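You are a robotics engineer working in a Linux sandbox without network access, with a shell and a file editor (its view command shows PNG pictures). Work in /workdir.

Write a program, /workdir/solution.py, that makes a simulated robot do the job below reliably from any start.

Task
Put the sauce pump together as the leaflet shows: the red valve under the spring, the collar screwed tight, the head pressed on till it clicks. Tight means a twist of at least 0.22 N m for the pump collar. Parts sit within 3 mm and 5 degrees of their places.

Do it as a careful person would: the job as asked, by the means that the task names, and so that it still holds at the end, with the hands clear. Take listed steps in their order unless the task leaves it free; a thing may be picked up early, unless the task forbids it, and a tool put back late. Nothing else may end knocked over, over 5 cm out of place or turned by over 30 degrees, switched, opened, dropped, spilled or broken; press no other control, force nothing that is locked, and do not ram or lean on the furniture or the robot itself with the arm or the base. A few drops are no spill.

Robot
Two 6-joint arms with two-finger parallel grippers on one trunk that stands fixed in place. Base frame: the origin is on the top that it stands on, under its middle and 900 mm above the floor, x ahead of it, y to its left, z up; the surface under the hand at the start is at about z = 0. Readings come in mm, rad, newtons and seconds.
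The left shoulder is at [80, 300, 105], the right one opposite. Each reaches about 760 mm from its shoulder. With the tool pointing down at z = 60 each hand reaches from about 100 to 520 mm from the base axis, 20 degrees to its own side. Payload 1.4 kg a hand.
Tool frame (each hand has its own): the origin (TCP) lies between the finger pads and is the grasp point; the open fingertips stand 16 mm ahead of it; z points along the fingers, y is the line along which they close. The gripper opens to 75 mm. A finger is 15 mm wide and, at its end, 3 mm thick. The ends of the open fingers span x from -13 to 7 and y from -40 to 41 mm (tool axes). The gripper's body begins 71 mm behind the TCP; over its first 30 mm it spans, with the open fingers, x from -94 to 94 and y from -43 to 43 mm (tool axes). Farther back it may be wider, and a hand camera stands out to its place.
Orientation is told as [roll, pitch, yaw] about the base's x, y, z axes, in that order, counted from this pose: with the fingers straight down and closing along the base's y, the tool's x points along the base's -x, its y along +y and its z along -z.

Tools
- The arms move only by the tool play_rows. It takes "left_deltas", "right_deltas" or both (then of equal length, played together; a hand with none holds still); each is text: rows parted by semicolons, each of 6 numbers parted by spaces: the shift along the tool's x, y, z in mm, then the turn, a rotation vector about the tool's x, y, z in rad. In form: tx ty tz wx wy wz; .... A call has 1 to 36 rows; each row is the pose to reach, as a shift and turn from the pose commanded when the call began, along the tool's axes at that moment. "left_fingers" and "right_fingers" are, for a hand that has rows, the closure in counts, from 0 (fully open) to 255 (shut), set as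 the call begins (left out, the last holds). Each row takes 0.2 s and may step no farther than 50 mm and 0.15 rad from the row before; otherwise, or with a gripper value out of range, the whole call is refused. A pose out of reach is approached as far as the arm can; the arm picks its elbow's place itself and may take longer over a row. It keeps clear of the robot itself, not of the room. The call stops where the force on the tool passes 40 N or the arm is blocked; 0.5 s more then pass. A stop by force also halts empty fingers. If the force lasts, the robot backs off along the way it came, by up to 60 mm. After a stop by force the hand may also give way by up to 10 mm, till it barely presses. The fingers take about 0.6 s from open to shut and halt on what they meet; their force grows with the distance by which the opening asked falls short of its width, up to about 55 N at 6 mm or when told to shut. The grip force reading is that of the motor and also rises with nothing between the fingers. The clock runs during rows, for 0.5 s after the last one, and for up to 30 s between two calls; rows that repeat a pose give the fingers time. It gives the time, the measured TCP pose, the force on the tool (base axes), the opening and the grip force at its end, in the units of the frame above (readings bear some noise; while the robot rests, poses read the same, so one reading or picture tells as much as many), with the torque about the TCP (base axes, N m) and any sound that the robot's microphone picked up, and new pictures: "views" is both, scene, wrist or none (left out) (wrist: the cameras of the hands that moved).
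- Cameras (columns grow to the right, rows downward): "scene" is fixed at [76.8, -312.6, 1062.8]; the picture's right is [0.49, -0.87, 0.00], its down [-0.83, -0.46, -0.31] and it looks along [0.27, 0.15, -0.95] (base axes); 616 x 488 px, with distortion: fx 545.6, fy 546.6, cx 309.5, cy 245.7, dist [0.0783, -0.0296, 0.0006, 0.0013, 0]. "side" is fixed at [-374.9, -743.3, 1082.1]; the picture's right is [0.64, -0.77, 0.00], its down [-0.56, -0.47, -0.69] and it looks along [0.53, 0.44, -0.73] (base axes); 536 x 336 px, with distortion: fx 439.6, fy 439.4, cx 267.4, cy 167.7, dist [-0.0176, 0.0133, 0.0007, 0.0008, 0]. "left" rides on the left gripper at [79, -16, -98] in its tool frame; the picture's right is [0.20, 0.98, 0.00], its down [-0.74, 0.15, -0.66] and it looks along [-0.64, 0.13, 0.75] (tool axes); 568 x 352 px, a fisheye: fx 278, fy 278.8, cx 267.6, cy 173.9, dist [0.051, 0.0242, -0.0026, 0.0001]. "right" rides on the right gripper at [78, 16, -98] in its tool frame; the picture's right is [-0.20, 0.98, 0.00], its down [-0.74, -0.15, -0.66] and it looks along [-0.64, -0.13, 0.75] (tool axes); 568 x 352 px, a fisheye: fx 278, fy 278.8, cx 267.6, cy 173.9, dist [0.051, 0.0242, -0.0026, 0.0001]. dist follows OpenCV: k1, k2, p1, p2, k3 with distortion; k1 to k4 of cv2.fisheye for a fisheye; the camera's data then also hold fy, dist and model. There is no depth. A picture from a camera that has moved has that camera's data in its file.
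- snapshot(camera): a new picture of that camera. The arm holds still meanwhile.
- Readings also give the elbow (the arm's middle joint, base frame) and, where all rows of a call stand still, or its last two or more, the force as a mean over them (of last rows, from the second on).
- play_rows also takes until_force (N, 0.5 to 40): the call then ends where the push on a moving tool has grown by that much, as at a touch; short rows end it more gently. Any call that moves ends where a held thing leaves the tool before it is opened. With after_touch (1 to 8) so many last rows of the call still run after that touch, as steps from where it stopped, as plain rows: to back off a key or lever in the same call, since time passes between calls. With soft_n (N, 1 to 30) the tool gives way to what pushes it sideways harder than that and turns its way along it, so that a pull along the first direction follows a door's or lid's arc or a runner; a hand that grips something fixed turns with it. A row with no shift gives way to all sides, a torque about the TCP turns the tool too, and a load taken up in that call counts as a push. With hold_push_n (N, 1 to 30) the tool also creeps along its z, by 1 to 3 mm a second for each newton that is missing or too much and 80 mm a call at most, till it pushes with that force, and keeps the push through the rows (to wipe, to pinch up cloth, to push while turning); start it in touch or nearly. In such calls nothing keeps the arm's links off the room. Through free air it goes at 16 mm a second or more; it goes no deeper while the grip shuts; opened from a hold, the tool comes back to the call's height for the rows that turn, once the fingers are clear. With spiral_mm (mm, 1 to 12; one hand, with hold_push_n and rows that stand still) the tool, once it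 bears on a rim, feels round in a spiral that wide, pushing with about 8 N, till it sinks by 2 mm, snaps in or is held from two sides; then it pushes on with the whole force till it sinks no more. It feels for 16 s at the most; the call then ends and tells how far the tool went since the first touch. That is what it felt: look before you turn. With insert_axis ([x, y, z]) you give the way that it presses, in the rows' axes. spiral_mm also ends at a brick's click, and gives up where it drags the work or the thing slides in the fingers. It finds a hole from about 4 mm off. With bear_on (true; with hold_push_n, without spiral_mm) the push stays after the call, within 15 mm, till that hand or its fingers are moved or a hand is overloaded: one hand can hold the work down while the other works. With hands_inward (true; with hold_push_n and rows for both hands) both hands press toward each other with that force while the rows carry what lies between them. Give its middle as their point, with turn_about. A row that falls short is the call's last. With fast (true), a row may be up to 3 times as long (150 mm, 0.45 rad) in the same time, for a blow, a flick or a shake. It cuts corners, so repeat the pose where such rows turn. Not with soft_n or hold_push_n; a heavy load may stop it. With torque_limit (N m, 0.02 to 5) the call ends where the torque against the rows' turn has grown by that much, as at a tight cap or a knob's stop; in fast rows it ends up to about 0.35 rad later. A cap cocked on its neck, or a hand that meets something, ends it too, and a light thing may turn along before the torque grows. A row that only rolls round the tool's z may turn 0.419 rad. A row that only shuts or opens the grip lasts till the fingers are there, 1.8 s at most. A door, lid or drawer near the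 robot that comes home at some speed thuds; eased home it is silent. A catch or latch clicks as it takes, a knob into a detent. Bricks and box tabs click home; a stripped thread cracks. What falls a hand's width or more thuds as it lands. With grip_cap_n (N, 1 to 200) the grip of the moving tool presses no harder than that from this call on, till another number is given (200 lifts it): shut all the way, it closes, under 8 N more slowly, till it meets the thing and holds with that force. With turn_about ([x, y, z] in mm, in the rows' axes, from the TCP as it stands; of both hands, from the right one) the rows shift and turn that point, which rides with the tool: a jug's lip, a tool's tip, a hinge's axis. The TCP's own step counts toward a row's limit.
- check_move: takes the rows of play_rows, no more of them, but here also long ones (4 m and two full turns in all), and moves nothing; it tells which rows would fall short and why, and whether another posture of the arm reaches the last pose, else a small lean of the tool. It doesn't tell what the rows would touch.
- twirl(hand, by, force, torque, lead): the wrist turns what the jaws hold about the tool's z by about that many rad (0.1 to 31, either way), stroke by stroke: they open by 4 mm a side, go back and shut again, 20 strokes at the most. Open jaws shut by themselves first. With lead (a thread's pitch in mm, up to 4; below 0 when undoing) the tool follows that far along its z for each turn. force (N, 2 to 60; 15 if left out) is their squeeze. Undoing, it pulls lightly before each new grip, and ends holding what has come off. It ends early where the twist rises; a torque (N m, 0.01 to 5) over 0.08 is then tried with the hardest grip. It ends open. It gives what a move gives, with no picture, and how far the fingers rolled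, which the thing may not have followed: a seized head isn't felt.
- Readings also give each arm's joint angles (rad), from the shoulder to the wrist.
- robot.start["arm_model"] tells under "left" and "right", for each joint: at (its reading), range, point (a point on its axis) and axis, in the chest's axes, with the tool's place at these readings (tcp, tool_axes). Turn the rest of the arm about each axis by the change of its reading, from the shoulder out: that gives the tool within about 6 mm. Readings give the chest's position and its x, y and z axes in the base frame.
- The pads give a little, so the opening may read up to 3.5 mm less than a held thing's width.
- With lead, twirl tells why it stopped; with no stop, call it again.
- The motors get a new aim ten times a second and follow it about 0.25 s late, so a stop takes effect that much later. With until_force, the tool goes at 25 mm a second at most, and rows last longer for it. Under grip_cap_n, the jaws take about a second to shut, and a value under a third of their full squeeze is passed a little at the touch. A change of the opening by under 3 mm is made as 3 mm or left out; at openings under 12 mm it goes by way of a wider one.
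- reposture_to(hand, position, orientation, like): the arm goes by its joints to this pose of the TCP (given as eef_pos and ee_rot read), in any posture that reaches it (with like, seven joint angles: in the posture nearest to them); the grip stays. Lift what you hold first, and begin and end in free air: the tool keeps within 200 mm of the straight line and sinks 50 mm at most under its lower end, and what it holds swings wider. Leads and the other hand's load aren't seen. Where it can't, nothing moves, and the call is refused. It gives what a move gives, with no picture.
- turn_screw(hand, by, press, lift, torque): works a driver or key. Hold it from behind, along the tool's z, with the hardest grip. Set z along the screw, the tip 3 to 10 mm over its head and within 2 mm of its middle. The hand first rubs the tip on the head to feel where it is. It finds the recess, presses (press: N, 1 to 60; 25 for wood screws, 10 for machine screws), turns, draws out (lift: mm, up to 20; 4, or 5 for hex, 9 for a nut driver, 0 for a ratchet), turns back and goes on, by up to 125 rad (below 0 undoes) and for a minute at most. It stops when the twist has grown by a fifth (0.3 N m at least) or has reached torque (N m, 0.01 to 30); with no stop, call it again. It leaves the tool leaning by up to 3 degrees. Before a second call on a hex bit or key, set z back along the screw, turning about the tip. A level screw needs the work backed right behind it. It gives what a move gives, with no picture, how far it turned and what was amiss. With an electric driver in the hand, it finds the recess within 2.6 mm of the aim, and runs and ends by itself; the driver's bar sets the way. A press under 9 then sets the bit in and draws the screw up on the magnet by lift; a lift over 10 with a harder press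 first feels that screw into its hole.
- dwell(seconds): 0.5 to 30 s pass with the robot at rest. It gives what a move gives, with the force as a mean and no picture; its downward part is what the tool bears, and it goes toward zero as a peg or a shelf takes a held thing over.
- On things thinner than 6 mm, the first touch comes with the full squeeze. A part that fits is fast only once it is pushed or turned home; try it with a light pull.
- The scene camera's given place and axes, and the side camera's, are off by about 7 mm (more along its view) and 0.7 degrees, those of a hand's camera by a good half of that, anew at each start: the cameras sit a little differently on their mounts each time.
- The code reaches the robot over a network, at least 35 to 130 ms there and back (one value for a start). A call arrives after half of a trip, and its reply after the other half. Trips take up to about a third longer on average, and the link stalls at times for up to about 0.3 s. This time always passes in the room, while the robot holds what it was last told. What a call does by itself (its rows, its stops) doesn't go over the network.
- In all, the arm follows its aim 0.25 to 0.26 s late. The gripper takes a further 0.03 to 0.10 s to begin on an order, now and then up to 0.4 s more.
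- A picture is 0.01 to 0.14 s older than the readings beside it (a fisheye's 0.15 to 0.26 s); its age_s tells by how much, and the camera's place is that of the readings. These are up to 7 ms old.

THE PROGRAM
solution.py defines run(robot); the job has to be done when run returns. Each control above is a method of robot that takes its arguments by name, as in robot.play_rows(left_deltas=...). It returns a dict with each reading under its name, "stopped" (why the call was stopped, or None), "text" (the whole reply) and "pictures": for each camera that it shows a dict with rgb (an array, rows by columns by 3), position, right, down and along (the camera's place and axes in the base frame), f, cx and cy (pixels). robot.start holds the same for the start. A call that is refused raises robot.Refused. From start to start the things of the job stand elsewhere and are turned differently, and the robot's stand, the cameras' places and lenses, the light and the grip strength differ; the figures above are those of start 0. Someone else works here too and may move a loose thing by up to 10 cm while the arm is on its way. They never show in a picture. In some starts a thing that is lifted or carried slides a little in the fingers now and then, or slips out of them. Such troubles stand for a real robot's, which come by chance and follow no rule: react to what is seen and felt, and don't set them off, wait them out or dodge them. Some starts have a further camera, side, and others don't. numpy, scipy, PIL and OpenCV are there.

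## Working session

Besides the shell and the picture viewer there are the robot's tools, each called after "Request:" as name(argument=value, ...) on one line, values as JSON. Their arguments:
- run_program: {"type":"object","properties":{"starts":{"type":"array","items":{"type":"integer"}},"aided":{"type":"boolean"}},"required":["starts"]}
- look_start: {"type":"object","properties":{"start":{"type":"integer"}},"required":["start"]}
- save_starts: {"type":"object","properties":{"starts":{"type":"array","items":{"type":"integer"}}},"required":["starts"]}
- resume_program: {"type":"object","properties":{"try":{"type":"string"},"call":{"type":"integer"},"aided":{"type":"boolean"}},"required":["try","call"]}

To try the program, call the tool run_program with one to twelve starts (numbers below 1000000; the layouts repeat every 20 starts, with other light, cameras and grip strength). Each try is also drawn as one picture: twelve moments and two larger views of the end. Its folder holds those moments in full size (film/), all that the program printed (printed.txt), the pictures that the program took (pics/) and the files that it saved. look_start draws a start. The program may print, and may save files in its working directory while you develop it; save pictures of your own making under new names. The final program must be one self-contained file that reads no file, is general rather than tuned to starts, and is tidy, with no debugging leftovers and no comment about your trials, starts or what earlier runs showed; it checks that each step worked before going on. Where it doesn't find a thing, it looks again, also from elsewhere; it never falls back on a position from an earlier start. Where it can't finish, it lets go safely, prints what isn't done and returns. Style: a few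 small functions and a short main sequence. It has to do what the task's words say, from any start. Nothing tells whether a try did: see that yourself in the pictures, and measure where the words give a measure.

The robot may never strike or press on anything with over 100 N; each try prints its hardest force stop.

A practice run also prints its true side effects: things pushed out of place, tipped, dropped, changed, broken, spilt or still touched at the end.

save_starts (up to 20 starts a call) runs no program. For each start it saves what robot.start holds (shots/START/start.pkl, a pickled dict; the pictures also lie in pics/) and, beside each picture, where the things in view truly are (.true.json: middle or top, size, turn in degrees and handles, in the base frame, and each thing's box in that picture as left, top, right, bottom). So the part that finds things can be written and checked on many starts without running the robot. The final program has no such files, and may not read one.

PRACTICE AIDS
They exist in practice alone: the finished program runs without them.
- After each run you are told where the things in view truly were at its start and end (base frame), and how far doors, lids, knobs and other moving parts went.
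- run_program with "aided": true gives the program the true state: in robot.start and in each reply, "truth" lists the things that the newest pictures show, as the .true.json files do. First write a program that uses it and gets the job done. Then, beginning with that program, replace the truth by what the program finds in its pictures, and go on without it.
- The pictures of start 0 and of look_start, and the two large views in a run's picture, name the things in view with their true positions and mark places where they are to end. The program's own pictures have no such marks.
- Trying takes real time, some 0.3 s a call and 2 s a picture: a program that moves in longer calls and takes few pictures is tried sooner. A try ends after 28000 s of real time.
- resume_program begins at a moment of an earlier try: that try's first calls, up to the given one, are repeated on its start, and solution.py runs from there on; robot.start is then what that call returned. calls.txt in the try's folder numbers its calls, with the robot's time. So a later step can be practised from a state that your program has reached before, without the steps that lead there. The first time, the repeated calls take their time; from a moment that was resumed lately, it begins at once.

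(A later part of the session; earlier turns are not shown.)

```bash
cd /workdir; cat src/g_work.py
```

```text
# ---------------------------------------------------------------- handling parts

def plan_carry(bench, part):
    """The first carry of the best way to the pump, and whether it ends there or at a stop on the board."""
    @cache
    def stops():
        spots = free_spots(part, bench.board, things)
        return [np.concatenate(column) for column in
                zip(*(stop for spot in spots for stop in stops_at(spot, arms, part, bench.board, grasps, things)))]

    arms, grasps, things, starts = bench.arms, grasps_of(part), bench.things(part), same_poses(part, part.pose)
    taking, step = [ease_at_rest(arms, start, grasps, things) for start in starts], len(SPINS) // part.turns
    at_pump = ease_at_pump(arms, part, bench.crock.pose, grasps, things)
    for steepest, count in ((60, 0), (60, 1), (110, 0), (60, 2), (110, 1), (110, 2)):
        ends = bench.crock.pose @ SPINS[::step]
        putting = spun(np.where(tilt(grasps.tools) > (180 - steepest) * DEG, at_pump, -np.inf))[::step]
        for _ in range(count):
            ends, leaving, retaking = stops()
            putting = leaving + (retaking + putting.max(0) + grasps.merits).max((1, 2, 3), keepdims=True)
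        carry = best_carry(arms, grasps, starts, taking, ends, putting)
        if np.isfinite(carry.score):
            return carry, count == 0
    raise Trouble(f"the {part.name} lies where no hand can take it")


def approach(bench, arm, tool, thing, covers, point):
    """Brings the open hand near a tool pose; returns the move by which its own camera corrects a point of a thing."""
    bench.park(bench.rig.other(arm))
    bench.travel(arm, arm.model.solve(tool @ shift(-BACK_OFF * Z)), opening=75)
    pose, score = glimpse(bench.look(arm.name), thing, point, covers + [bench.board])
    move = place(pose @ shift(point)) - place(thing.pose @ shift(point))
    if score < 0.18 or norm(move) > 9:
        raise Trouble(f"the {thing.name} is not where it was")
    return shift(move)


def close_on(arm, tool, width):
    arm.slide(tool @ shift(-14 * Z), opening=min(75, width + SPARE))
    arm.settle(tool, PINCH, 0.8, 6)
    arm.grip(0)
    if not -5 < arm.opening() - width < 3:
        raise Trouble("the fingers did not close on the part as they should")


def take(bench, part, carry):
    arm = carry.arm
    start = approach(bench, arm, carry.start @ carry.tool, part.at(carry.start), bench.covers(part),
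                     place(carry.tool @ shift(PINCH))) @ carry.start
    close_on(arm, start @ carry.tool, carry.width)
    hold = inv(arm.pose()) @ start
    arm.load, arm.source, arm.hold = part, start, shift(-Y * place(hold @ carry.tool @ shift(PINCH))[1]) @ hold


def let_go(arm):
    arm.load = None
    arm.grip(min(75, arm.opening() + SPARE))
    arm.slide(arm.pose() @ shift(-BACK_OFF * Z))


def set_down(bench, arm, pose):
    tool = pose @ inv(arm.hold)
    bench.travel(arm, arm.model.solve(shift(LIFT * Z) @ tool))
    arm.settle(shift(12 * Z) @ tool, PINCH, 0.8)
    arm.lower(shift(-6 * Z) @ tool, PINCH, 5)
    let_go(arm)


def watch(bench, arm, height):
    """Sets the other arm's camera on the pump, at right angles to this arm's."""
    target, other = place(bench.crock.pose @ shift(height * Z)), bench.rig.other(arm)
    side = np.cross(Z, place(arm.pose() @ arm.model.mount) - target)
    side *= np.sign(side @ (place(other.model.links(other.joints())[0]) - target))
    if not bench.take_post(other, target, 22 if height > 150 else 32, 170, side):
        raise Trouble("the other hand cannot watch the pump")


def both_views(bench, arm):
    return [bench.look(arm.name), bench.look(bench.rig.other(arm).name)]


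def sight_part(views, part, pivot, covers):
    """A part's pose in two pictures, of which the second is made to agree with the first; None if they do not show it."""
    for wide in (1, 3):
        pose, _ = glimpse(views[0], part, pivot, covers, 1.5 * wide, 1.5 * wide)
        other, _ = glimpse(views[1], part.at(pose), pivot, covers, 2 + wide, 2 * wide)
        second = views[1].moved(shift(place((pose - other) @ shift(pivot))))
        loose = freedoms((0.7, 0.7, 0.7), (2 * wide, 2 * wide, 2 * (part.turns < 24)), pivot)
        pose, score = fit([views[0], second], part.at(pose), loose, covers, (1, 0.4, 0.15), 0.2)
        if score > 0.27 - 0.02 * wide:
            views[1] = second
            return pose
    return None


def sight_target(bench, views, target, point):
    """Finds a point of a part of the pump in two pictures; the plunger may lean by itself, all else moves as one."""
    covers, wobbly = bench.covers(target), target.name == "plunger"
    for wide in (1, 2.5):
        loose = freedoms(wide * np.array([2.5, 2.5, 1.5]), wide * (2.5 * (X + Y) if wobbly else 1.5 * (target.turns < 24) * Z), 10 * Z)
        pose, score = fit(views, target, loose, covers)
        if score > 0.22:
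            break
    if score < 0.1 or target is bench.crock and norm(place(pose - target.pose)) > 9:
        raise Trouble(f"the {target.name} is not where it was")
    if target is not bench.crock:  # its glaze mirrors the board, so it shows less exactly from here than from above
        seen = [place(glimpse(view, target.at(pose), point, covers, 1.5, wobbly)[0] @ shift(point)) for view in views]
        pose = shift(cross_sights(views, seen) - place(pose @ shift(point))) @ pose
        if wobbly:
            target.pose = pose
        else:
            bench.move_pump(pose @ inv(target.pose))


def sight(bench, arm, gate, entered=False):
    """With both hands' cameras: brings the poses of the held part and of its gate's target up to date, as this arm has them."""
    part, views = arm.load, both_views(bench, arm)
    pose = sight_part(views, part, place(inv(arm.hold) @ shift(PINCH))[2] * Z, bench.covers(part))
    if pose is not None:
        part.pose, arm.hold = pose, inv(arm.pose()) @ pose
        if not entered:
            sight_target(bench, views, bench.parts[gate.target], gate.other * Z)
    elif not entered:
        raise Trouble(f"the {part.name} is not in the fingers as it should be")


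def offset(bench, part, gate):
    """Where the part's rim is, seen from the rim that it has to pass, in the crock's axes."""
    return place(part.pose @ shift(gate.own * Z) - bench.parts[gate.target].pose @ shift(gate.other * Z)) @ bench.crock.pose[:3, :3]


def tool_at(bench, arm, gate, spin, away):
    """The tool's pose that holds the part upright, with its rim this far from the gate's."""
    at_gate = shift(place(bench.parts[gate.target].pose @ shift(gate.other * Z) - bench.crock.pose)) @ bench.crock.pose
    return at_gate @ shift(away - gate.own * Z) @ spin @ inv(arm.hold)


def line_up(bench, arm, gate, spin, away):
    """Brings the held part just over a gate."""
    for within in gate.within * np.array([1, 1.5, 2, 2]):
        arm.settle(tool_at(bench, arm, gate, spin, away), place(arm.hold @ shift(gate.own * Z)), 0.8 * gate.within)
        sight(bench, arm, gate)
        if norm((offset(bench, arm.load, gate) - away) * [1, 1, 0.25]) < within and tilt(inv(bench.crock.pose) @ arm.load.pose) < 2.5 * DEG:
            break


def enter(bench, arm, gate, spin, radii):
    """Lowers the held part through a gate, feeling about this widely if it meets the rim; tells whether it is through."""
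    def lower(force):
        return arm.lower(tool_at(bench, arm, gate, spin, offset(bench, part, gate) * [1, 1, 0] - gate.depth * Z), point, force)

    part, point = arm.load, place(arm.hold @ shift(gate.own * Z))
    arm.nudge(point, np.outer([0.4, 0.8, 1, 1], -(min(offset(bench, part, gate)[2], HOVER + 2) + 2) * bench.rig.up))
    for radius in radii:
        if radius:
            arm.wiggle(point, radius)
        if lower(7) < 0.3 * gate.depth:
            break
    if gate.force > 7:
        lower(gate.force)
    sight(bench, arm, gate, entered=True)
    return offset(bench, part, gate)[2] < min(0.45 * gate.depth, 5) - gate.depth


def insert(bench, arm, spin):
    """Leads the held part through its gates, lifting it and looking again whenever it stays on a rim."""
    part = arm.load
    bench.travel(arm, arm.model.solve(bench.crock.pose @ spin @ shift(arrival(part) * Z) @ inv(arm.hold)))
    watch(bench, arm, part.mouth)
    sight(bench, arm, part.gates[0])
    for gate in part.gates:
        for attempt in range(6):
            aside, blocked = np.sqrt(max(attempt - 1, 0)) * turn(Z, 2.4 * attempt)[:3, 0] / 2, gate.blocked * (attempt == 0)
            turned = spin @ turn(Z, DEG * np.sign(attempt) * (-1) ** attempt * (part.name == "lid"))
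            line_up(bench, arm, gate, turned, aside + (HOVER + blocked) * Z)
            if enter(bench, arm, gate, turned, () if blocked else (0, 3, 5)):
                break
            arm.slide(shift((HOVER + 3 - offset(bench, part, gate)[2]) * bench.rig.up) @ arm.pose())
        else:
            raise Trouble(f"the {part.name} does not go in")


def push_down(bench, arm, spin):
    """Takes the held part down the pump as far as the fingers can, leaves it there and looks how it sits."""
    part, low = arm.load, lowest_hold(arm.load, inv(arm.hold))
    goal = place(inv(bench.crock.pose) @ part.pose) * [1, 1, 0] + (low - (12 if low == part.seat else 4)) * Z
    arm.lower(bench.crock.pose @ shift(goal) @ spin @ inv(arm.hold), place(arm.hold), part.force)
    let_go(arm)
    if part.name not in SUNK:
        inspect(bench, arm, part)


def inspect(bench, arm, part):
    """Finds how a part sits on the pump, against the collar or the lid."""
    mark = bench.parts["collar" if bench.parts["collar"] in bench.fitted else "lid"]
    watch(bench, arm, (part.seat + part.grips[0][0] + mark.seat + 20) / 2)
    views, pivot, height = both_views(bench, arm), 20 * Z, max(bench.height(part), part.seat)
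    if part is not mark:
        part.pose = bench.crock.pose @ turn(Z, yaw(inv(bench.crock.pose) @ part.pose)) @ shift(height * Z)
    pose = sight_part(views, mark, pivot, bench.covers(mark))
    if pose is None:
        raise Trouble(f"the {mark.name} is not where it should be")
    if part is not mark:
        move = shift(place((pose - mark.pose) @ shift(pivot)))
        bench.move_pump(move)
        loose = freedoms((1, 1, 4), (part.lean / 2, part.lean / 2, 3 * (part.turns < 24)), part.middle)
        pose, score = fit(views, part.at(move @ part.pose), loose, bench.covers(part), (1, 0.4, 0.15), 0.3)
        if score < 0.15:
            raise Trouble(f"the {part.name} is not to be seen on the pump")
    part.pose = pose


def bring(bench, part):
    """Puts a loose part on the pump, or else lays it where that can be done from."""
    carry, to_pump = plan_carry(bench, part)
    take(bench, part, carry)
    carry.arm.slide(shift(LIFT * Z) @ carry.arm.pose(), 8)
    if to_pump:
        spin = inv(bench.crock.pose) @ carry.end
        insert(bench, carry.arm, spin)
        push_down(bench, carry.arm, spin)
    else:
        set_down(bench, carry.arm, carry.end)
        bench.find_again(part)


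def push_again(bench, part):
    """Takes a new hold of a part that is on the pump but not home."""
    grasps, things, crock = grasps_of(part), bench.things(part), bench.crock.pose
    start = part.pose if part.turns < 24 else crock @ shift(bench.height(part) * Z)
    end = crock @ turn(Z, yaw(inv(crock) @ start) - wrap(yaw(inv(crock) @ start), 2 * np.pi / part.turns))
    carry = best_carry(bench.arms, grasps, [start], [ease_at_rest(bench.arms, start, grasps, things)],
                       [end], ease_at_pump(bench.arms, part, end, grasps, things)[None])
    if not np.isfinite(carry.score):
        raise Trouble(f"no hand can push the {part.name} home")
    take(bench, part, carry)
    push_down(bench, carry.arm, inv(crock) @ end)


def press(bench, barrel):
    """Presses the barrel home, with the fingertips on its rim."""
    lid, clear, low = bench.parts["lid"], bench.height(barrel) + barrel.length + 20, BARREL_TOP - 6
    options = axis_grasps(bench.arms, bench.crock.pose, (clear + 6, low + 12), 30, bench.things(barrel))
    arm, tools, scores = max(options, key=lambda option: option[2].max())
    if not np.isfinite(scores.max()):
        raise Trouble("no hand can press on the barrel")
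    tool, up = tools[scores.argmax()], bench.rig.up
    bench.move_pump(approach(bench, arm, tool, lid, bench.covers(lid), 20 * Z))
    aim = shift(place(bench.crock.pose - tool @ shift(FINGERTIP))) @ tool
    arm.slide(shift(clear * up) @ aim, opening=24)
    arm.settle(shift((clear - 8) * up) @ aim, FINGERTIP)
    left = arm.lower(shift(low * up) @ aim, FINGERTIP, barrel.force)
    barrel.pose = bench.crock.pose @ shift((low + left - 2 - barrel.length) * Z)
    arm.slide(shift(15 * Z) @ arm.pose())
    arm.slide(arm.pose() @ shift(-35 * Z), opening=75)
    inspect(bench, arm, barrel)


def screw_tight(bench, collar):
    """Turns the collar stroke by stroke, with the hand leaning past the stem, until it takes a firm twist."""
    def sweep(option):
        runs = np.isfinite(np.tile(option[2], 2))
        lengths = [np.argmin(np.append(runs[start:start + 25], False)) for start in range(72)]
        start = max(range(72), key=lambda start: (lengths[start], np.tile(option[2], 2)[start:start + lengths[start]].sum()))
        return option[0], option[1][np.arange(start, start + lengths[start])[::-1] % 72]

    options = axis_grasps(bench.arms, bench.crock.pose, [127], 58, bench.things(collar))
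    arm, tools = max(map(sweep, options), key=lambda option: len(option[1]))
    if len(tools) < 6:
        raise Trouble("no hand has room to turn the collar")
    tools = approach(bench, arm, tools[len(tools) // 2], collar, bench.covers(collar), collar.middle) @ tools
    path, at = arm.model.solve(tools), len(tools) // 2
    arm.slide(tools[at], opening=58)
    for _ in range(int(1700 / (5 * len(tools) - 5))):
        arm.play([*path[at::-1], path[0], path[0]])
        arm.settle(tools[0], PINCH, 0.8)
        arm.grip(0)
        arm.slide(shift(-1.5 * Z) @ arm.pose())
        at, twist = 0, 0.0
        while at < len(path) - 1 and twist < TIGHT:
            count = min(6 if twist < 0.2 else 1, len(path) - 1 - at)
            arm.play([*(arm.joints() + path[at + 1:at + 1 + count] - path[at])[[*range(count), -1, -1]]], torque_limit=0.3)
            at, twist = max(at + 1, norm(path - arm.joints(), axis=1).argmin()), arm.reading("torque")[2]
        arm.grip(58)
        if twist >= TIGHT:
            arm.slide(arm.pose() @ shift(-BACK_OFF * Z), opening=75)
            collar.pose = bench.crock.pose @ shift((collar.seat + 1) * Z)
            return arm
    raise Trouble("the collar does not come tight")


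def is_home(bench, part):
    local = inv(bench.crock.pose) @ part.pose
    level = abs(local[2, 2]) > np.cos(part.lean * DEG)
    return bench.height(part) < part.seat + part.spare and level and (part.turns > 1 or abs(yaw(local)) < 3 * DEG)


def free_hands(bench):
    """Leaves what a hand holds on the pump if it is there, or else where it came from."""
    for arm in bench.arms:
        if arm.load and not bench.on_pump(arm.load):
            arm.slide(shift(LIFT * Z) @ arm.pose())
            set_down(bench, arm, arm.source)
        elif arm.load or arm.opening() < 70:
            let_go(arm)


def mount(bench, part):
    """Gets a part into its place, and looks afresh whenever something goes wrong on the way."""
    troubled = False
    for _ in range(10):
        try:
            if troubled:
                free_hands(bench)
                bench.survey_again(part)
            troubled, tight = False, part.name != "collar"
            if not bench.on_pump(part):
                bring(bench, part)
            elif part.name == "barrel":
                press(bench, part)
            elif part.name == "collar" and bench.height(part) < part.free:
                inspect(bench, screw_tight(bench, part), part)
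                tight = True
            elif not is_home(bench, part):
                push_again(bench, part)
            if bench.on_pump(part) and is_home(bench, part) and tight:
                bench.fitted.append(part)
                for done in bench.fitted[:-1] if part.name in SUNK else bench.fitted:
                    done.pose = bench.crock.pose @ shift(done.seat * Z)
                return
        except Trouble as trouble:
            print(f"Looking again, as {trouble}.")
            troubled = True
    raise Trouble(f"the {part.name} would not go into its place")
```

```bash
cd /workdir; cat src/c_see.py; cat src/e_plan.py
```

```text
# ---------------------------------------------------------------- seeing

ANY = (-9, -8, 8, 9)
COLOURS = {  # for warmth, pinkness and brightness: where the likeness begins, is full, is still full, and ends
    "blue": ((-9, -8, -0.35, 0), ANY, ANY),
    "cream": ((0, 0.15, 0.44, 0.56), (-0.36, -0.24, -0.06, 0.03), (-0.9, -0.4, 8, 9)),
    "pale": ((-0.35, -0.1, 0.42, 0.56), (-0.36, -0.24, 0.06, 0.15), (-0.9, -0.4, 8, 9)),
    "white": ((-0.25, -0.03, 0.15, 0.33), (-0.2, -0.09, 0.02, 0.12), (-0.5, -0.05, 8, 9)),
    "red": (ANY, (0.2, 0.55, 8, 9), ANY),
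    "yellow": (ANY, (-9, -8, -0.45, -0.22), ANY),
    "brown": ((0.03, 0.25, 8, 9), (-0.05, 0.06, 0.35, 0.55), (-9, -8, 0.1, 0.5)),
    "black": ((-0.42, -0.15, 0.17, 0.42), (-0.22, -0.09, 0.07, 0.17), (-9, -8, -0.25, 0.2)),
    "coil": ((-9, -8, 0.35, 0.7), (-0.3, -0.15, 0.08, 0.2), ANY),
    "hole": (ANY, ANY, (-9, -8, -2.5, 0.8)),
    "steel": (ANY, ANY, ANY)}
STEPS = {"coil": 0.6, "hole": 0.12}  # these are told by a fall of their likeness across the edge


def ramp(value, low, high):
    return np.clip((value - low) / (high - low), 0, 1)


def blur(image, width):
    return cv2.GaussianBlur(image.astype(np.float32), (0, 0), width)


def likeness(view, colour):
    """For each pixel, from 0 to 1, how well it could be a surface of that colour; a coil is told by its glitter."""
    if colour not in view.maps:
        balanced = blur(view.picture["rgb"] * view.balance, 2.5 if colour == "coil" else 0.7)
        red, green, blue = np.moveaxis(np.log((balanced + 8) / 128), -1, 0)
        shares = [np.interp(measure, knots, (0, 1, 1, 0))
                  for measure, knots in zip((red - blue, red + blue - 2 * green, green), COLOURS[colour])]
        if colour == "coil":
            grey = blur(np.sqrt(view.picture["rgb"].mean(2) / 255), 0.5)
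            closed, opened = (cv2.morphologyEx(grey, kind, np.ones((7, 7))) for kind in (cv2.MORPH_CLOSE, cv2.MORPH_OPEN))
            glitter = blur(closed - opened, 1)
            shares.append(ramp(glitter + cv2.morphologyEx(glitter, cv2.MORPH_OPEN, np.ones((6, 6))), 0.04, 0.26))
        view.maps[colour] = np.prod(shares, axis=0).astype(np.float32)
    return view.maps[colour]


def shown(view, points, covers):
    """Whether the points lie in the picture with none of the covers before them."""
    pixels, (rows, columns, _) = view.project(points), view.picture["rgb"].shape
    inside = (pixels > 3).all(-1) & (pixels < [columns - 4, rows - 4]).all(-1)
    for cover in covers + hands(view):
        inside[inside] = ~cover.hides(place(view.pose), points[inside])
    return inside


@dataclass
class Edges:
    """Points of a thing's outline in one picture: their places in the thing's frame, their pixels and outward normals,
    the length of outline that each stands for, and from 0 to 1 how much the picture looks like that edge at OFFSETS."""
    local: np.ndarray
    pixels: np.ndarray
    normals: np.ndarray
    lengths: np.ndarray
    signs: np.ndarray

    def moves(self, view, pose, camera=None):
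        """By how many pixels each point moves outwards when the thing takes this pose."""
        return ((view.project(apply(pose, self.local), camera) - self.pixels) * self.normals).sum(-1)


def edge_signs(view, colour, pixels, normals, offsets):
    lines, beside = pixels[:, None] + offsets[:, None] * normals[:, None], normals[:, None, ::-1] * [1, -1]
    inside, outside = (sample(likeness(view, colour), lines + k * normals[:, None]) for k in (-2, 2))
    gate = ramp(inside - outside, 0, STEPS[colour]) if colour in STEPS else inside * (1 - 0.6 * outside)
    image = likeness(view, colour) if colour == "coil" else view.linear
    profiles = sum(sample(image, lines + k * beside) for k in (-1, 0, 1)).reshape(*inside.shape, -1) / 3
    change = norm(np.gradient(profiles, 0.5, axis=1), axis=-1) / (norm(profiles, axis=-1) + 0.3)
    crest = cv2.dilate(np.nan_to_num(change), np.ones((1, 7)))
    return np.nan_to_num(gate * (change / (crest + 1e-6)) ** 2 * crest / (crest + 0.025))


def find_edges(view, thing, covers, offsets):
    found = [(np.zeros((0, 3)), np.zeros((0, 2)), np.zeros((0, 2)), np.zeros(0), np.zeros((0, len(offsets))))]
    for colour, local, outwards, along in thing.outline(place(view.pose)):
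        points, outwards, along = apply(thing.pose, local), outwards @ thing.pose[:3, :3].T, along @ thing.pose[:3, :3].T
        kept = shown(view, points, covers) & shown(view, points + 1.5 * unit(outwards), covers)
        if kept.any():
            pixels, normals = pixels_across(view, points[kept], outwards[kept], unit(along[kept]))
            lengths = norm(view.project((points + along)[kept]) - pixels, axis=1)
            found.append((local[kept], pixels, normals, lengths, edge_signs(view, colour, pixels, normals, offsets)))
    return Edges(*map(np.concatenate, zip(*found)))


def fit(views, thing, freedoms, covers, scales=(1, 0.3), slack=0.6):
    """The pose near the thing's own in which its outline best lies on edges in the pictures, and what share of it does.

    Each freedom is a row of shift and turn, in the thing's frame, by about which the pose may be off;
    the pictures may disagree by about slack mm."""
    random, best = np.random.default_rng(0), np.zeros(len(freedoms))
    for scale in scales:
        if not views:
            return thing.pose, 0.0
        poses = thing.pose @ from_row((best + 0.01 * np.eye(len(best) + 1, len(best), -1)) @ freedoms)
        nearest = min(norm(place(view.pose) - place(poses[0])) / view.picture["f"] for view in views)
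        spread = max(norm(to_row(from_row(freedoms))[:, :3], axis=1).max(), 40 * abs(freedoms[:, 3:]).max())
        count = int(np.clip(5 * scale * spread / nearest, 10, 160))
        edges = [find_edges(view, thing.at(poses[0]), covers, np.arange(-count, count + 1) / 2) for view in views]
        slopes = 200 * np.hstack([edge.moves(view, poses[1:]) for edge, view in zip(edges, views)]).astype(np.float32)
        lengths, signs = np.hstack([edge.lengths for edge in edges]), np.vstack([edge.signs for edge in edges])
        if lengths.sum() < 20:
            return poses[0], 0.0
        steps, middles = np.zeros((1, len(best))), np.arange(len(signs)) * signs.shape[1] + count + 0.5
        for noise in scale * 0.55 ** np.arange(7):
            width = max(0.25 * noise * np.median(norm(slopes, axis=0)), slack / nearest)
            soft = cv2.GaussianBlur(cv2.dilate(signs, np.ones((1, 2 * int(width) + 1))), (0, 1), width + 0.3)
            tries = steps[random.integers(len(steps), size=500)] + noise * random.normal(size=(500, len(best)))
            tries = np.vstack([steps, tries])
            totals = soft.take((middles + np.clip(tries.astype(np.float32) @ slopes, -count, count)).astype(int)) @ lengths
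            order = np.argsort(1.5 * ((best + tries) ** 2).sum(1) - totals)[:15]
            steps = tries[order]
        best = best + steps[0]
    return thing.pose @ from_row(best @ freedoms), totals[order[0]] / (lengths.sum() + 30)


def freedoms(shifts, turns, pivot=0 * Z, axes=np.eye(3)):
    """Shifts along three axes and turns about them in degrees, with the turns about the pivot; all in a thing's frame."""
    turned = np.array(turns)[:, None] * DEG * axes
    rows = np.block([[np.array(shifts)[:, None] * axes, 0 * axes], [np.cross(pivot, turned), turned]])
    return rows[rows.any(1)]


def glimpse(view, thing, point, covers, reach=3.0, sway=0.0):
    """The pose of a thing as this one picture shows it, and how well it fits; it may sway about a point of its own."""
    ray = unit(place(thing.pose @ shift(point)) - place(view.pose))
    across = unit(np.cross(Z, ray))
    axes = np.array([across, np.cross(ray, across), ray]) @ thing.pose[:3, :3]
    square = thing.name in ("crock", "lid")
    loose = np.vstack([freedoms((reach, reach, 1 + square), (0, 0, sway), point, axes), freedoms(0 * Z, 1.5 * square * Z, point)])
    return fit([view], thing, loose, covers, (1, 0.4, 0.15), 0.2)


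def cross_sights(views, points):
    """The place that each view shows at its point. Up and down in the pictures count little, as ends show less exactly than sides."""
    rays = unit(np.array(points) - [place(view.pose) for view in views])
    across = unit(np.cross(Z, rays))
    rows = np.vstack([across, 0.12 * np.cross(rays, across), 0.04 * rays])
    return np.linalg.lstsq(rows, (rows * np.tile(points, (3, 1))).sum(1), rcond=None)[0]


def find_board(scene):
    points = np.transpose(grid(np.arange(50, 650, 5), np.arange(-650, 650, 5), [BOARD_TOP]))
    blue = np.nan_to_num(sample(likeness(scene, "blue"), scene.project(points))).reshape(120, -1)
    middle = points[cv2.blur(blue, (124, 52), borderType=cv2.BORDER_CONSTANT).argmax()]
    board = Thing("board", BOARD, shift(middle * [1, 1, 0]))
    pose, score = fit([scene], board, freedoms((25, 25, 15), (0, 0, 3)), [])
    if score < 0.15:
        raise Trouble("the board is not in sight")
    return board.at(shift(-pose[2, 3] * Z) @ pose)


def resting(part, pose, board):
    """The pose, raised or lowered until the part just lies on the board or the top."""
    points = apply(pose, np.vstack([solid.skin for solid in part.solids]))
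    floor = BOARD_TOP * (board.distance(points * [1, 1, 0] + 6 * Z) < 0)
    return shift((floor - points[:, 2]).max() * Z) @ pose


def likely_places(views, part, board, covers):
    """Where over the board and beside it the pictures agree on the part's colour, the best first."""
    body, step = part.solids[0], 4
    size = np.ptp(body.corners, axis=0)
    flat = apply(board.pose, np.transpose(grid(np.arange(-220, 210, step), np.arange(-400, 400, step), [0])))
    votes = []
    for height in np.linspace(size.min() / 2, BOARD_TOP + body.centre[2], 3):
        points = flat + height * Z
        seen = np.array([shown(view, points, covers) / norm(points - place(view.pose), axis=1) for view in views])
        likes = np.nan_to_num([sample(likeness(view, body.colour), view.project(points)) for view in views])
        share = ((seen * likes).sum(0) / (seen.sum(0) + 0.002)).reshape(-1, 200)
        votes.append(blur(share ** 2, size[0] / 5 / step) - 0.7 * blur(share ** 2, size[0] / step))
    votes = np.max(votes, axis=0)
    peaks = ((votes == cv2.dilate(votes, np.ones((int(size[0] / step) | 1,) * 2))) & (votes > 0.02)).ravel()
    for cover in covers:
        peaks[peaks] = cover.distance(flat[peaks] + (BOARD_TOP + 7) * Z) > 4
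    order = np.argsort(-votes.ravel()[peaks])
    return flat[peaks][order], votes.ravel()[peaks][order]


def best_views(views, point, covers, count):
    seeing = [view for view in views if shown(view, point[None], covers)[0]]
    return sorted(seeing, key=lambda view: norm(place(view.pose) - point) / view.picture["f"])[:count]


def ways_to_lie(part, point, board):
    """Poses in which a part may rest about here: upright, tipped over the board's rim, or on its side."""
    around = np.arange(12) * 30 * DEG
    spins = turn(Z, around[:3] if part.name in ("crock", "lid") else around if part.name == "head" else around[:1])
    turns, size = [spins], np.ptp(part.solids[0].corners, axis=0)
    rim, ahead, left = board.distance(point + np.array([0 * X, X, Y]) + 6 * Z)
    if size[0] < 60 and size[2] < 30 and -8 < rim < size[0] / 2:
        turns.append(turn(unit(np.array([rim - left, ahead - rim, 0])), 24 * DEG) @ spins)
    if part.turns == 24:
        turns.append(turn(Z, around[:6] if part.reversible else around) @ turn(Y, (72 if size[2] > 60 else 90) * DEG))
    return [resting(part, shift(point) @ turned @ shift(-part.solids[0].centre), board) for turned in np.vstack(turns)]


def refit(views, part, pose, board, covers, reach=4.0):
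    """Fits a part's pose to the nearest pictures; it is taken to lie flat unless it fits much better aslant."""
    views, covers = best_views(views, place(pose @ shift(part.middle)), covers, 8), covers + [board]
    pose, score = fit(views, part.at(pose), freedoms([reach] * 3, (8, 8, 8 * (part.turns < 24)), part.middle), covers)
    level = turn(unit(np.cross(Z, pose[:3, 2])) @ pose[:3, :3], -wrap(tilt(pose), 90 * DEG))
    flat = resting(part, pose @ shift(part.middle) @ level @ shift(-part.middle), board)
    spin = 5 * (part.turns < 24 or abs(flat[2, 2]) < 0.5)
    flat, flat_score = fit(views, part.at(flat), freedoms((reach / 2, reach / 2, 1), spin * Z, part.middle, flat[:3, :3]), covers)
    return (flat, flat_score) if flat_score > 0.88 * score else (pose, 0.88 * score)


def find(views, part, board, covers):
    """Poses that the part may be in, each with how well it fits, the best first."""
    size = np.ptp(part.solids[0].corners, axis=0)
    places, votes = likely_places(views, part, board, covers)
    loose, found = freedoms(np.clip(size / 4, 4, 25), (10, 10, 15 * (part.turns < 24)), part.middle), []
    for point, vote in zip(places[:8], votes):
        if vote < 0.25 * votes[0] or any(score > 0.47 for _, score in found):
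            break
        near = best_views(views, point + (BOARD_TOP + part.middle[2]) * Z, covers, 5)
        rough = [fit(near, part.at(pose), loose, covers + [board], (1, 0.4)) for pose in ways_to_lie(part, point, board)]
        fine = [refit(views, part, pose, board, covers, size.max() / 20 + 2) for pose, _ in best_first(rough)[:2]]
        found.append(best_first(fine)[0])
    return best_first(found)


def find_near(views, part, poses, covers):
    """The best fit of a part near any of these poses."""
    loose = freedoms((2, 2, 4), (4, 4, 10 * (part.turns < 24)), part.middle)
    return best_first([fit(best_views(views, place(pose @ shift(part.length * Z)), covers, 6), part.at(pose), loose, covers)
                       for pose in poses])[0]


def best_first(fits):
    return sorted(fits, key=lambda result: -result[1])


def label_shares(views, crock, covers):
    """For each of the crock's four sides, how much of a dark label's border the pictures show there; NaN if they cannot."""
    around = unit(np.transpose(grid([0], np.linspace(-1, 1, 12), np.linspace(-1, 1, 12))))
    border, shares = around / abs(around).max(1, keepdims=True), []
    for side in crock.pose @ turn(Z, np.arange(4) * 90 * DEG):
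        inner, outer = (apply(side, [57, 0, 53] + border * size) for size in ([0, 30, 18], [0, 44, 32]))
        steps = [np.zeros(0)]
        for view in (view for view in views if unit(place(view.pose) - place(side @ shift(53 * Z))) @ side[:3, 0] > 0.3):
            inside, outside = (sample(blur(view.picture["rgb"][..., 1], 0.7), view.project(points)) for points in (inner, outer))
            steps.append(ramp(outside / (inside + 1), 1.15, 1.5)[shown(view, inner, covers) & shown(view, outer, covers)])
        shares.append(np.hstack(steps).mean() if len(np.hstack(steps)) > 70 else np.nan)
    return np.array(shares)
# ---------------------------------------------------------------- planning

PINCH = np.array([-1.0, 0, 8])  # the point of the pads that is laid on a part's axis
FINGERTIP = np.array([0, 0, 14.5])
TIGHT = 0.42  # the twist that is given to the collar, in N m
BACK_OFF, LIFT, SPARE = 55.0, 35.0, 18.0  # the way in along the fingers, the way up, and the opening beyond a part's width
HOVER = 5.0  # how high over a rim a part is lined up with it
SPINS = turn(Z, np.arange(0, 360, 15) * DEG)


@dataclass
class Grasps:
    """Ways to hold a part, as arrays over heading and kind: the tool in the part's frame, the width held, and merit."""
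    tools: np.ndarray
    widths: np.ndarray
    merits: np.ndarray


def grasps_of(part):
    """Across the part's axis at each of its grips and at any lean, and by its two ends."""
    kinds = [(height, width, lean, 0, rank) for rank, (height, width) in enumerate(part.grips) for lean in range(-145, 146, 10)]
    kinds += [(part.middle[2], part.length, 90, roll, 4) for roll in (-90, 90) if part.length < 50]
    height, width, lean, roll, rank = np.array(kinds, float).T
    tools = SPINS[:, None] @ tool_pose(height[:, None] * Z, 0, lean * DEG, roll * DEG) @ shift(-PINCH)
    widths = np.tile(width, (len(SPINS), 1))
    gaps = clearance(hand(tools.reshape(-1, 4, 4), widths.reshape(-1, 1) + 3), [part.at(np.eye(4))])
    return Grasps(tools, widths, np.where(gaps.reshape(widths.shape) > 0.7, -rank, -np.inf))


def ease(arm, stations, wanted, obstacles):
    """How comfortably the arm takes all stations, each a pair of tool poses and openings; -inf where it cannot."""
    joints = [arm.model.solve(tools[wanted]) for tools, _ in stations]
    slack = np.min([room(q) for q in joints], axis=0)
    gaps = np.where(slack > 0.04, 10.0, 0)
    for q, (_, openings) in zip(joints, stations):
        open_ = gaps > 3
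        if open_.any():
            movers = limbs(arm, q[open_], np.minimum(openings[wanted][open_, None], 75))
            gaps[open_] = np.minimum(gaps[open_], clearance(movers, obstacles, 10.0))
    scores = np.full(wanted.shape, -np.inf)
    scores[wanted] = np.where(gaps > 3, np.minimum(slack, 0.3) / 0.1 + gaps / 2, -np.inf)
    return scores


def ease_at_rest(arms, pose, grasps, obstacles):
    """For each arm and grasp: the ease of taking a part up from this pose, or of setting it down there."""
    tools, opening = pose @ grasps.tools, grasps.widths + SPARE
    stations = [(tools, opening), (tools @ shift(-0.4 * BACK_OFF * Z), opening), (tools @ shift(-BACK_OFF * Z), opening + 75),
                (shift(LIFT * Z) @ tools, grasps.widths)]
    lean = np.pi - tilt(tools)
    wanted = np.isfinite(grasps.merits).any(0) & (lean < 50 * DEG + place(tools)[..., 2] / 150)
    return np.array([ease(arm, stations, wanted, obstacles) - abs(lean - 20 * DEG) / (30 * DEG) for arm in arms])


def lowest_hold(part, tools):
    """How far down on the pump the part can be carried, with the tool held like this in the part's frame."""
    fingertips = apply(tools, FINGER[:6])[..., 2].min(-1)
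    return np.maximum(part.seat, (part.mouth if part.peg else part.seat) + 1.5 - fingertips)


def arrival(part):
    """The height on the pump to which a part is brought before it is looked at."""
    return part.mouth + 16 + part.gates[0].blocked / 2


def ease_at_pump(arms, part, crock, grasps, obstacles):
    """The same for putting it on the pump; it is better if the hand's camera sees what the part goes into."""
    height, lean = lowest_hold(part, grasps.tools), np.pi - tilt(grasps.tools)
    low, high = crock @ shift(height[..., None] * Z) @ grasps.tools, crock @ shift(arrival(part) * Z) @ grasps.tools
    opening = grasps.widths + SPARE
    stations = [(low, opening), (high, grasps.widths), (low @ shift(-BACK_OFF * Z), opening)]
    wanted = np.isfinite(grasps.merits) & (height <= part.free) & (lean < 110 * DEG) & (abs(grasps.tools[..., 2, 1]) < 0.5)
    below = place(inv(grasps.tools @ arms[0].model.mount) @ shift(-12 * Z))
    unseen = ramp(abs(np.arctan2(below[..., 1], below[..., 2])), 28 * DEG, 36 * DEG)
    merits = -abs(lean - 20 * DEG) / (20 * DEG) - (grasps.tools[..., 2, 0] < 0) - 4 * unseen
    return np.array([ease(arm, stations, wanted, obstacles) + merits for arm in arms])


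def spun(eases):
    """The eases for each of the SPINS that the part may be given."""
    return np.array([np.roll(eases, -k, -2) for k in range(len(SPINS))])


def same_poses(part, pose):
    return [pose] + part.reversible * [pose @ shift(2 * part.middle) @ turn(X, np.pi)]


@dataclass
class Carry:
    """One taking up and setting down: the part as it lies and as it is to lie, and the tool in its frame."""
    score: float
    arm: Arm
    start: np.ndarray
    end: np.ndarray
    tool: np.ndarray
    width: float


def best_carry(arms, grasps, starts, taking, ends, putting):
    """Taking and putting hold the eases at each of the starts and ends."""
    scores = np.array(taking)[:, None] + putting + grasps.merits
    start, end, arm, *grasp = np.unravel_index(scores.argmax(), scores.shape)
    return Carry(scores.max(), arms[arm], starts[start], ends[end], grasps.tools[tuple(grasp)], grasps.widths[tuple(grasp)])


def stops_at(spot, arms, part, board, grasps, obstacles):
    """Ways to leave a part at a spot: upright, tipped so that it falls upright, or on its side.

    For each: its poses over all spins, the ease of putting it so, and of taking it up again."""
    def eases(way):
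        pose = resting(part, shift(spot) @ way @ shift(-part.middle), board)
        fits = clearance([part.at(pose @ SPINS)], obstacles) > 1
        return pose @ SPINS, spun(ease_at_rest(arms, pose, grasps, obstacles)) + np.where(fits, 0, -np.inf)[:, None, None, None]

    poses, upright = eases(np.eye(4))
    stops = [(poses, upright + 6, upright)]
    for spin in SPINS[::3]:
        if part.length < 30:
            stops.append((*eases(spin @ turn(Y, 30 * DEG) @ inv(spin)), upright))
        if part.name != "lid":
            poses, lying = eases(spin @ turn(Y, -90 * DEG))
            stops.append((poses, lying - 2, lying))
    return stops


def free_spots(part, board, things):
    """Places on the board with room all round for the part and a hand, the roomiest first."""
    spots = apply(board.pose, np.transpose(grid(np.arange(-80, 81, 20), np.arange(-250, 251, 25), [BOARD_TOP])))
    gaps = np.min([thing.distance(spots + 14 * Z) for thing in things if thing.name not in ("top", "board")], axis=0)
    gaps, chosen = np.minimum(gaps, 90) - norm(spots - place(part.pose), axis=1) / 20, []
    for spot in spots[np.argsort(-gaps)]:
        if all(norm(spot - other) > 90 for other in chosen):
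            chosen.append(spot)
    return chosen[:3]


def axis_grasps(arms, crock, heights, opening, obstacles):
    """For each arm and lean: the tool poses all round the pump at the first height, and its ease at all heights."""
    for arm, lean in itertools.product(arms, (15, 22, 30)):
        tools = [crock @ tool_pose(height * Z, np.arange(72) * 5 * DEG, lean * DEG) @ shift(-PINCH) for height in heights]
        stations = [(poses, np.full(72, opening)) for poses in (*tools, tools[0] @ shift(-BACK_OFF * Z))]
        yield arm, tools[0], ease(arm, stations, np.ones(72, bool), obstacles)


def route(arm, goal, obstacles):
    """Joints to pass on a free way to the goal: straight, or raised at the shoulder, or by ever wider detours."""
    def gaps(path):
        movers = limbs(arm, path, arm.opening())
        if arm.load:
            movers.append(arm.load.at(arm.model.tool(path) @ arm.hold))
        return clearance(movers, obstacles, 20.0)

    def free(a, b):
        path = arm.between(a, b, 12)
        from_ends = norm(place(arm.model.tool(path))[:, None] - place(arm.model.tool(ends)), axis=-1)
        return room(b) > 0.02 and (gaps(path) >= np.minimum((at_ends - 3 + 0.1 * from_ends).min(1), 14)).all()

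    ends, random = np.array([arm.joints(), goal]), np.random.default_rng(0)
    at_ends, trees = gaps(ends), [[[ends[0]]], [[goal]]]
    if free(*ends):
        return [goal]
    for attempt in range(240):
        own, other = trees[attempt % 2], trees[1 - attempt % 2]
        way = own[random.integers(len(own)) * (attempt > 20)]
        stop = way[-1] - min(0.12 * (attempt // 2 + 1), 0.6) * np.eye(6)[1] if attempt < 10 else \
            way[-1] + random.normal([0, -0.2, 0, 0, 0, 0], 0.3)
        if free(way[-1], stop):
            own.append(way + [stop])
            for rest in sorted(other, key=lambda rest: norm(rest[-1] - stop))[:3]:
                if free(stop, rest[-1]):
                    return (own[-1] + rest[::-1])[::1 - 2 * (attempt % 2)][1:]
    raise Trouble(f"the {arm.name} arm has no free way")


def lookouts(arm, target, distances):
    """Joints from which the arm's camera sees a point just beyond its fingertips; with the camera's places."""
    heading, lean, roll, distance = grid(np.arange(0, 360, 12) * DEG, np.arange(5, 70, 10) * DEG,
                                         np.arange(-100, 101, 50) * DEG, distances)
    eye = place(arm.model.mount)
    joints = arm.model.solve(tool_pose(target, heading, lean, roll) @ shift(-eye - distance[:, None] * unit(55 * Z - eye)))
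    joints = joints[room(joints) > 0.08]
    return joints, place(arm.model.tool(joints) @ arm.model.mount)
```

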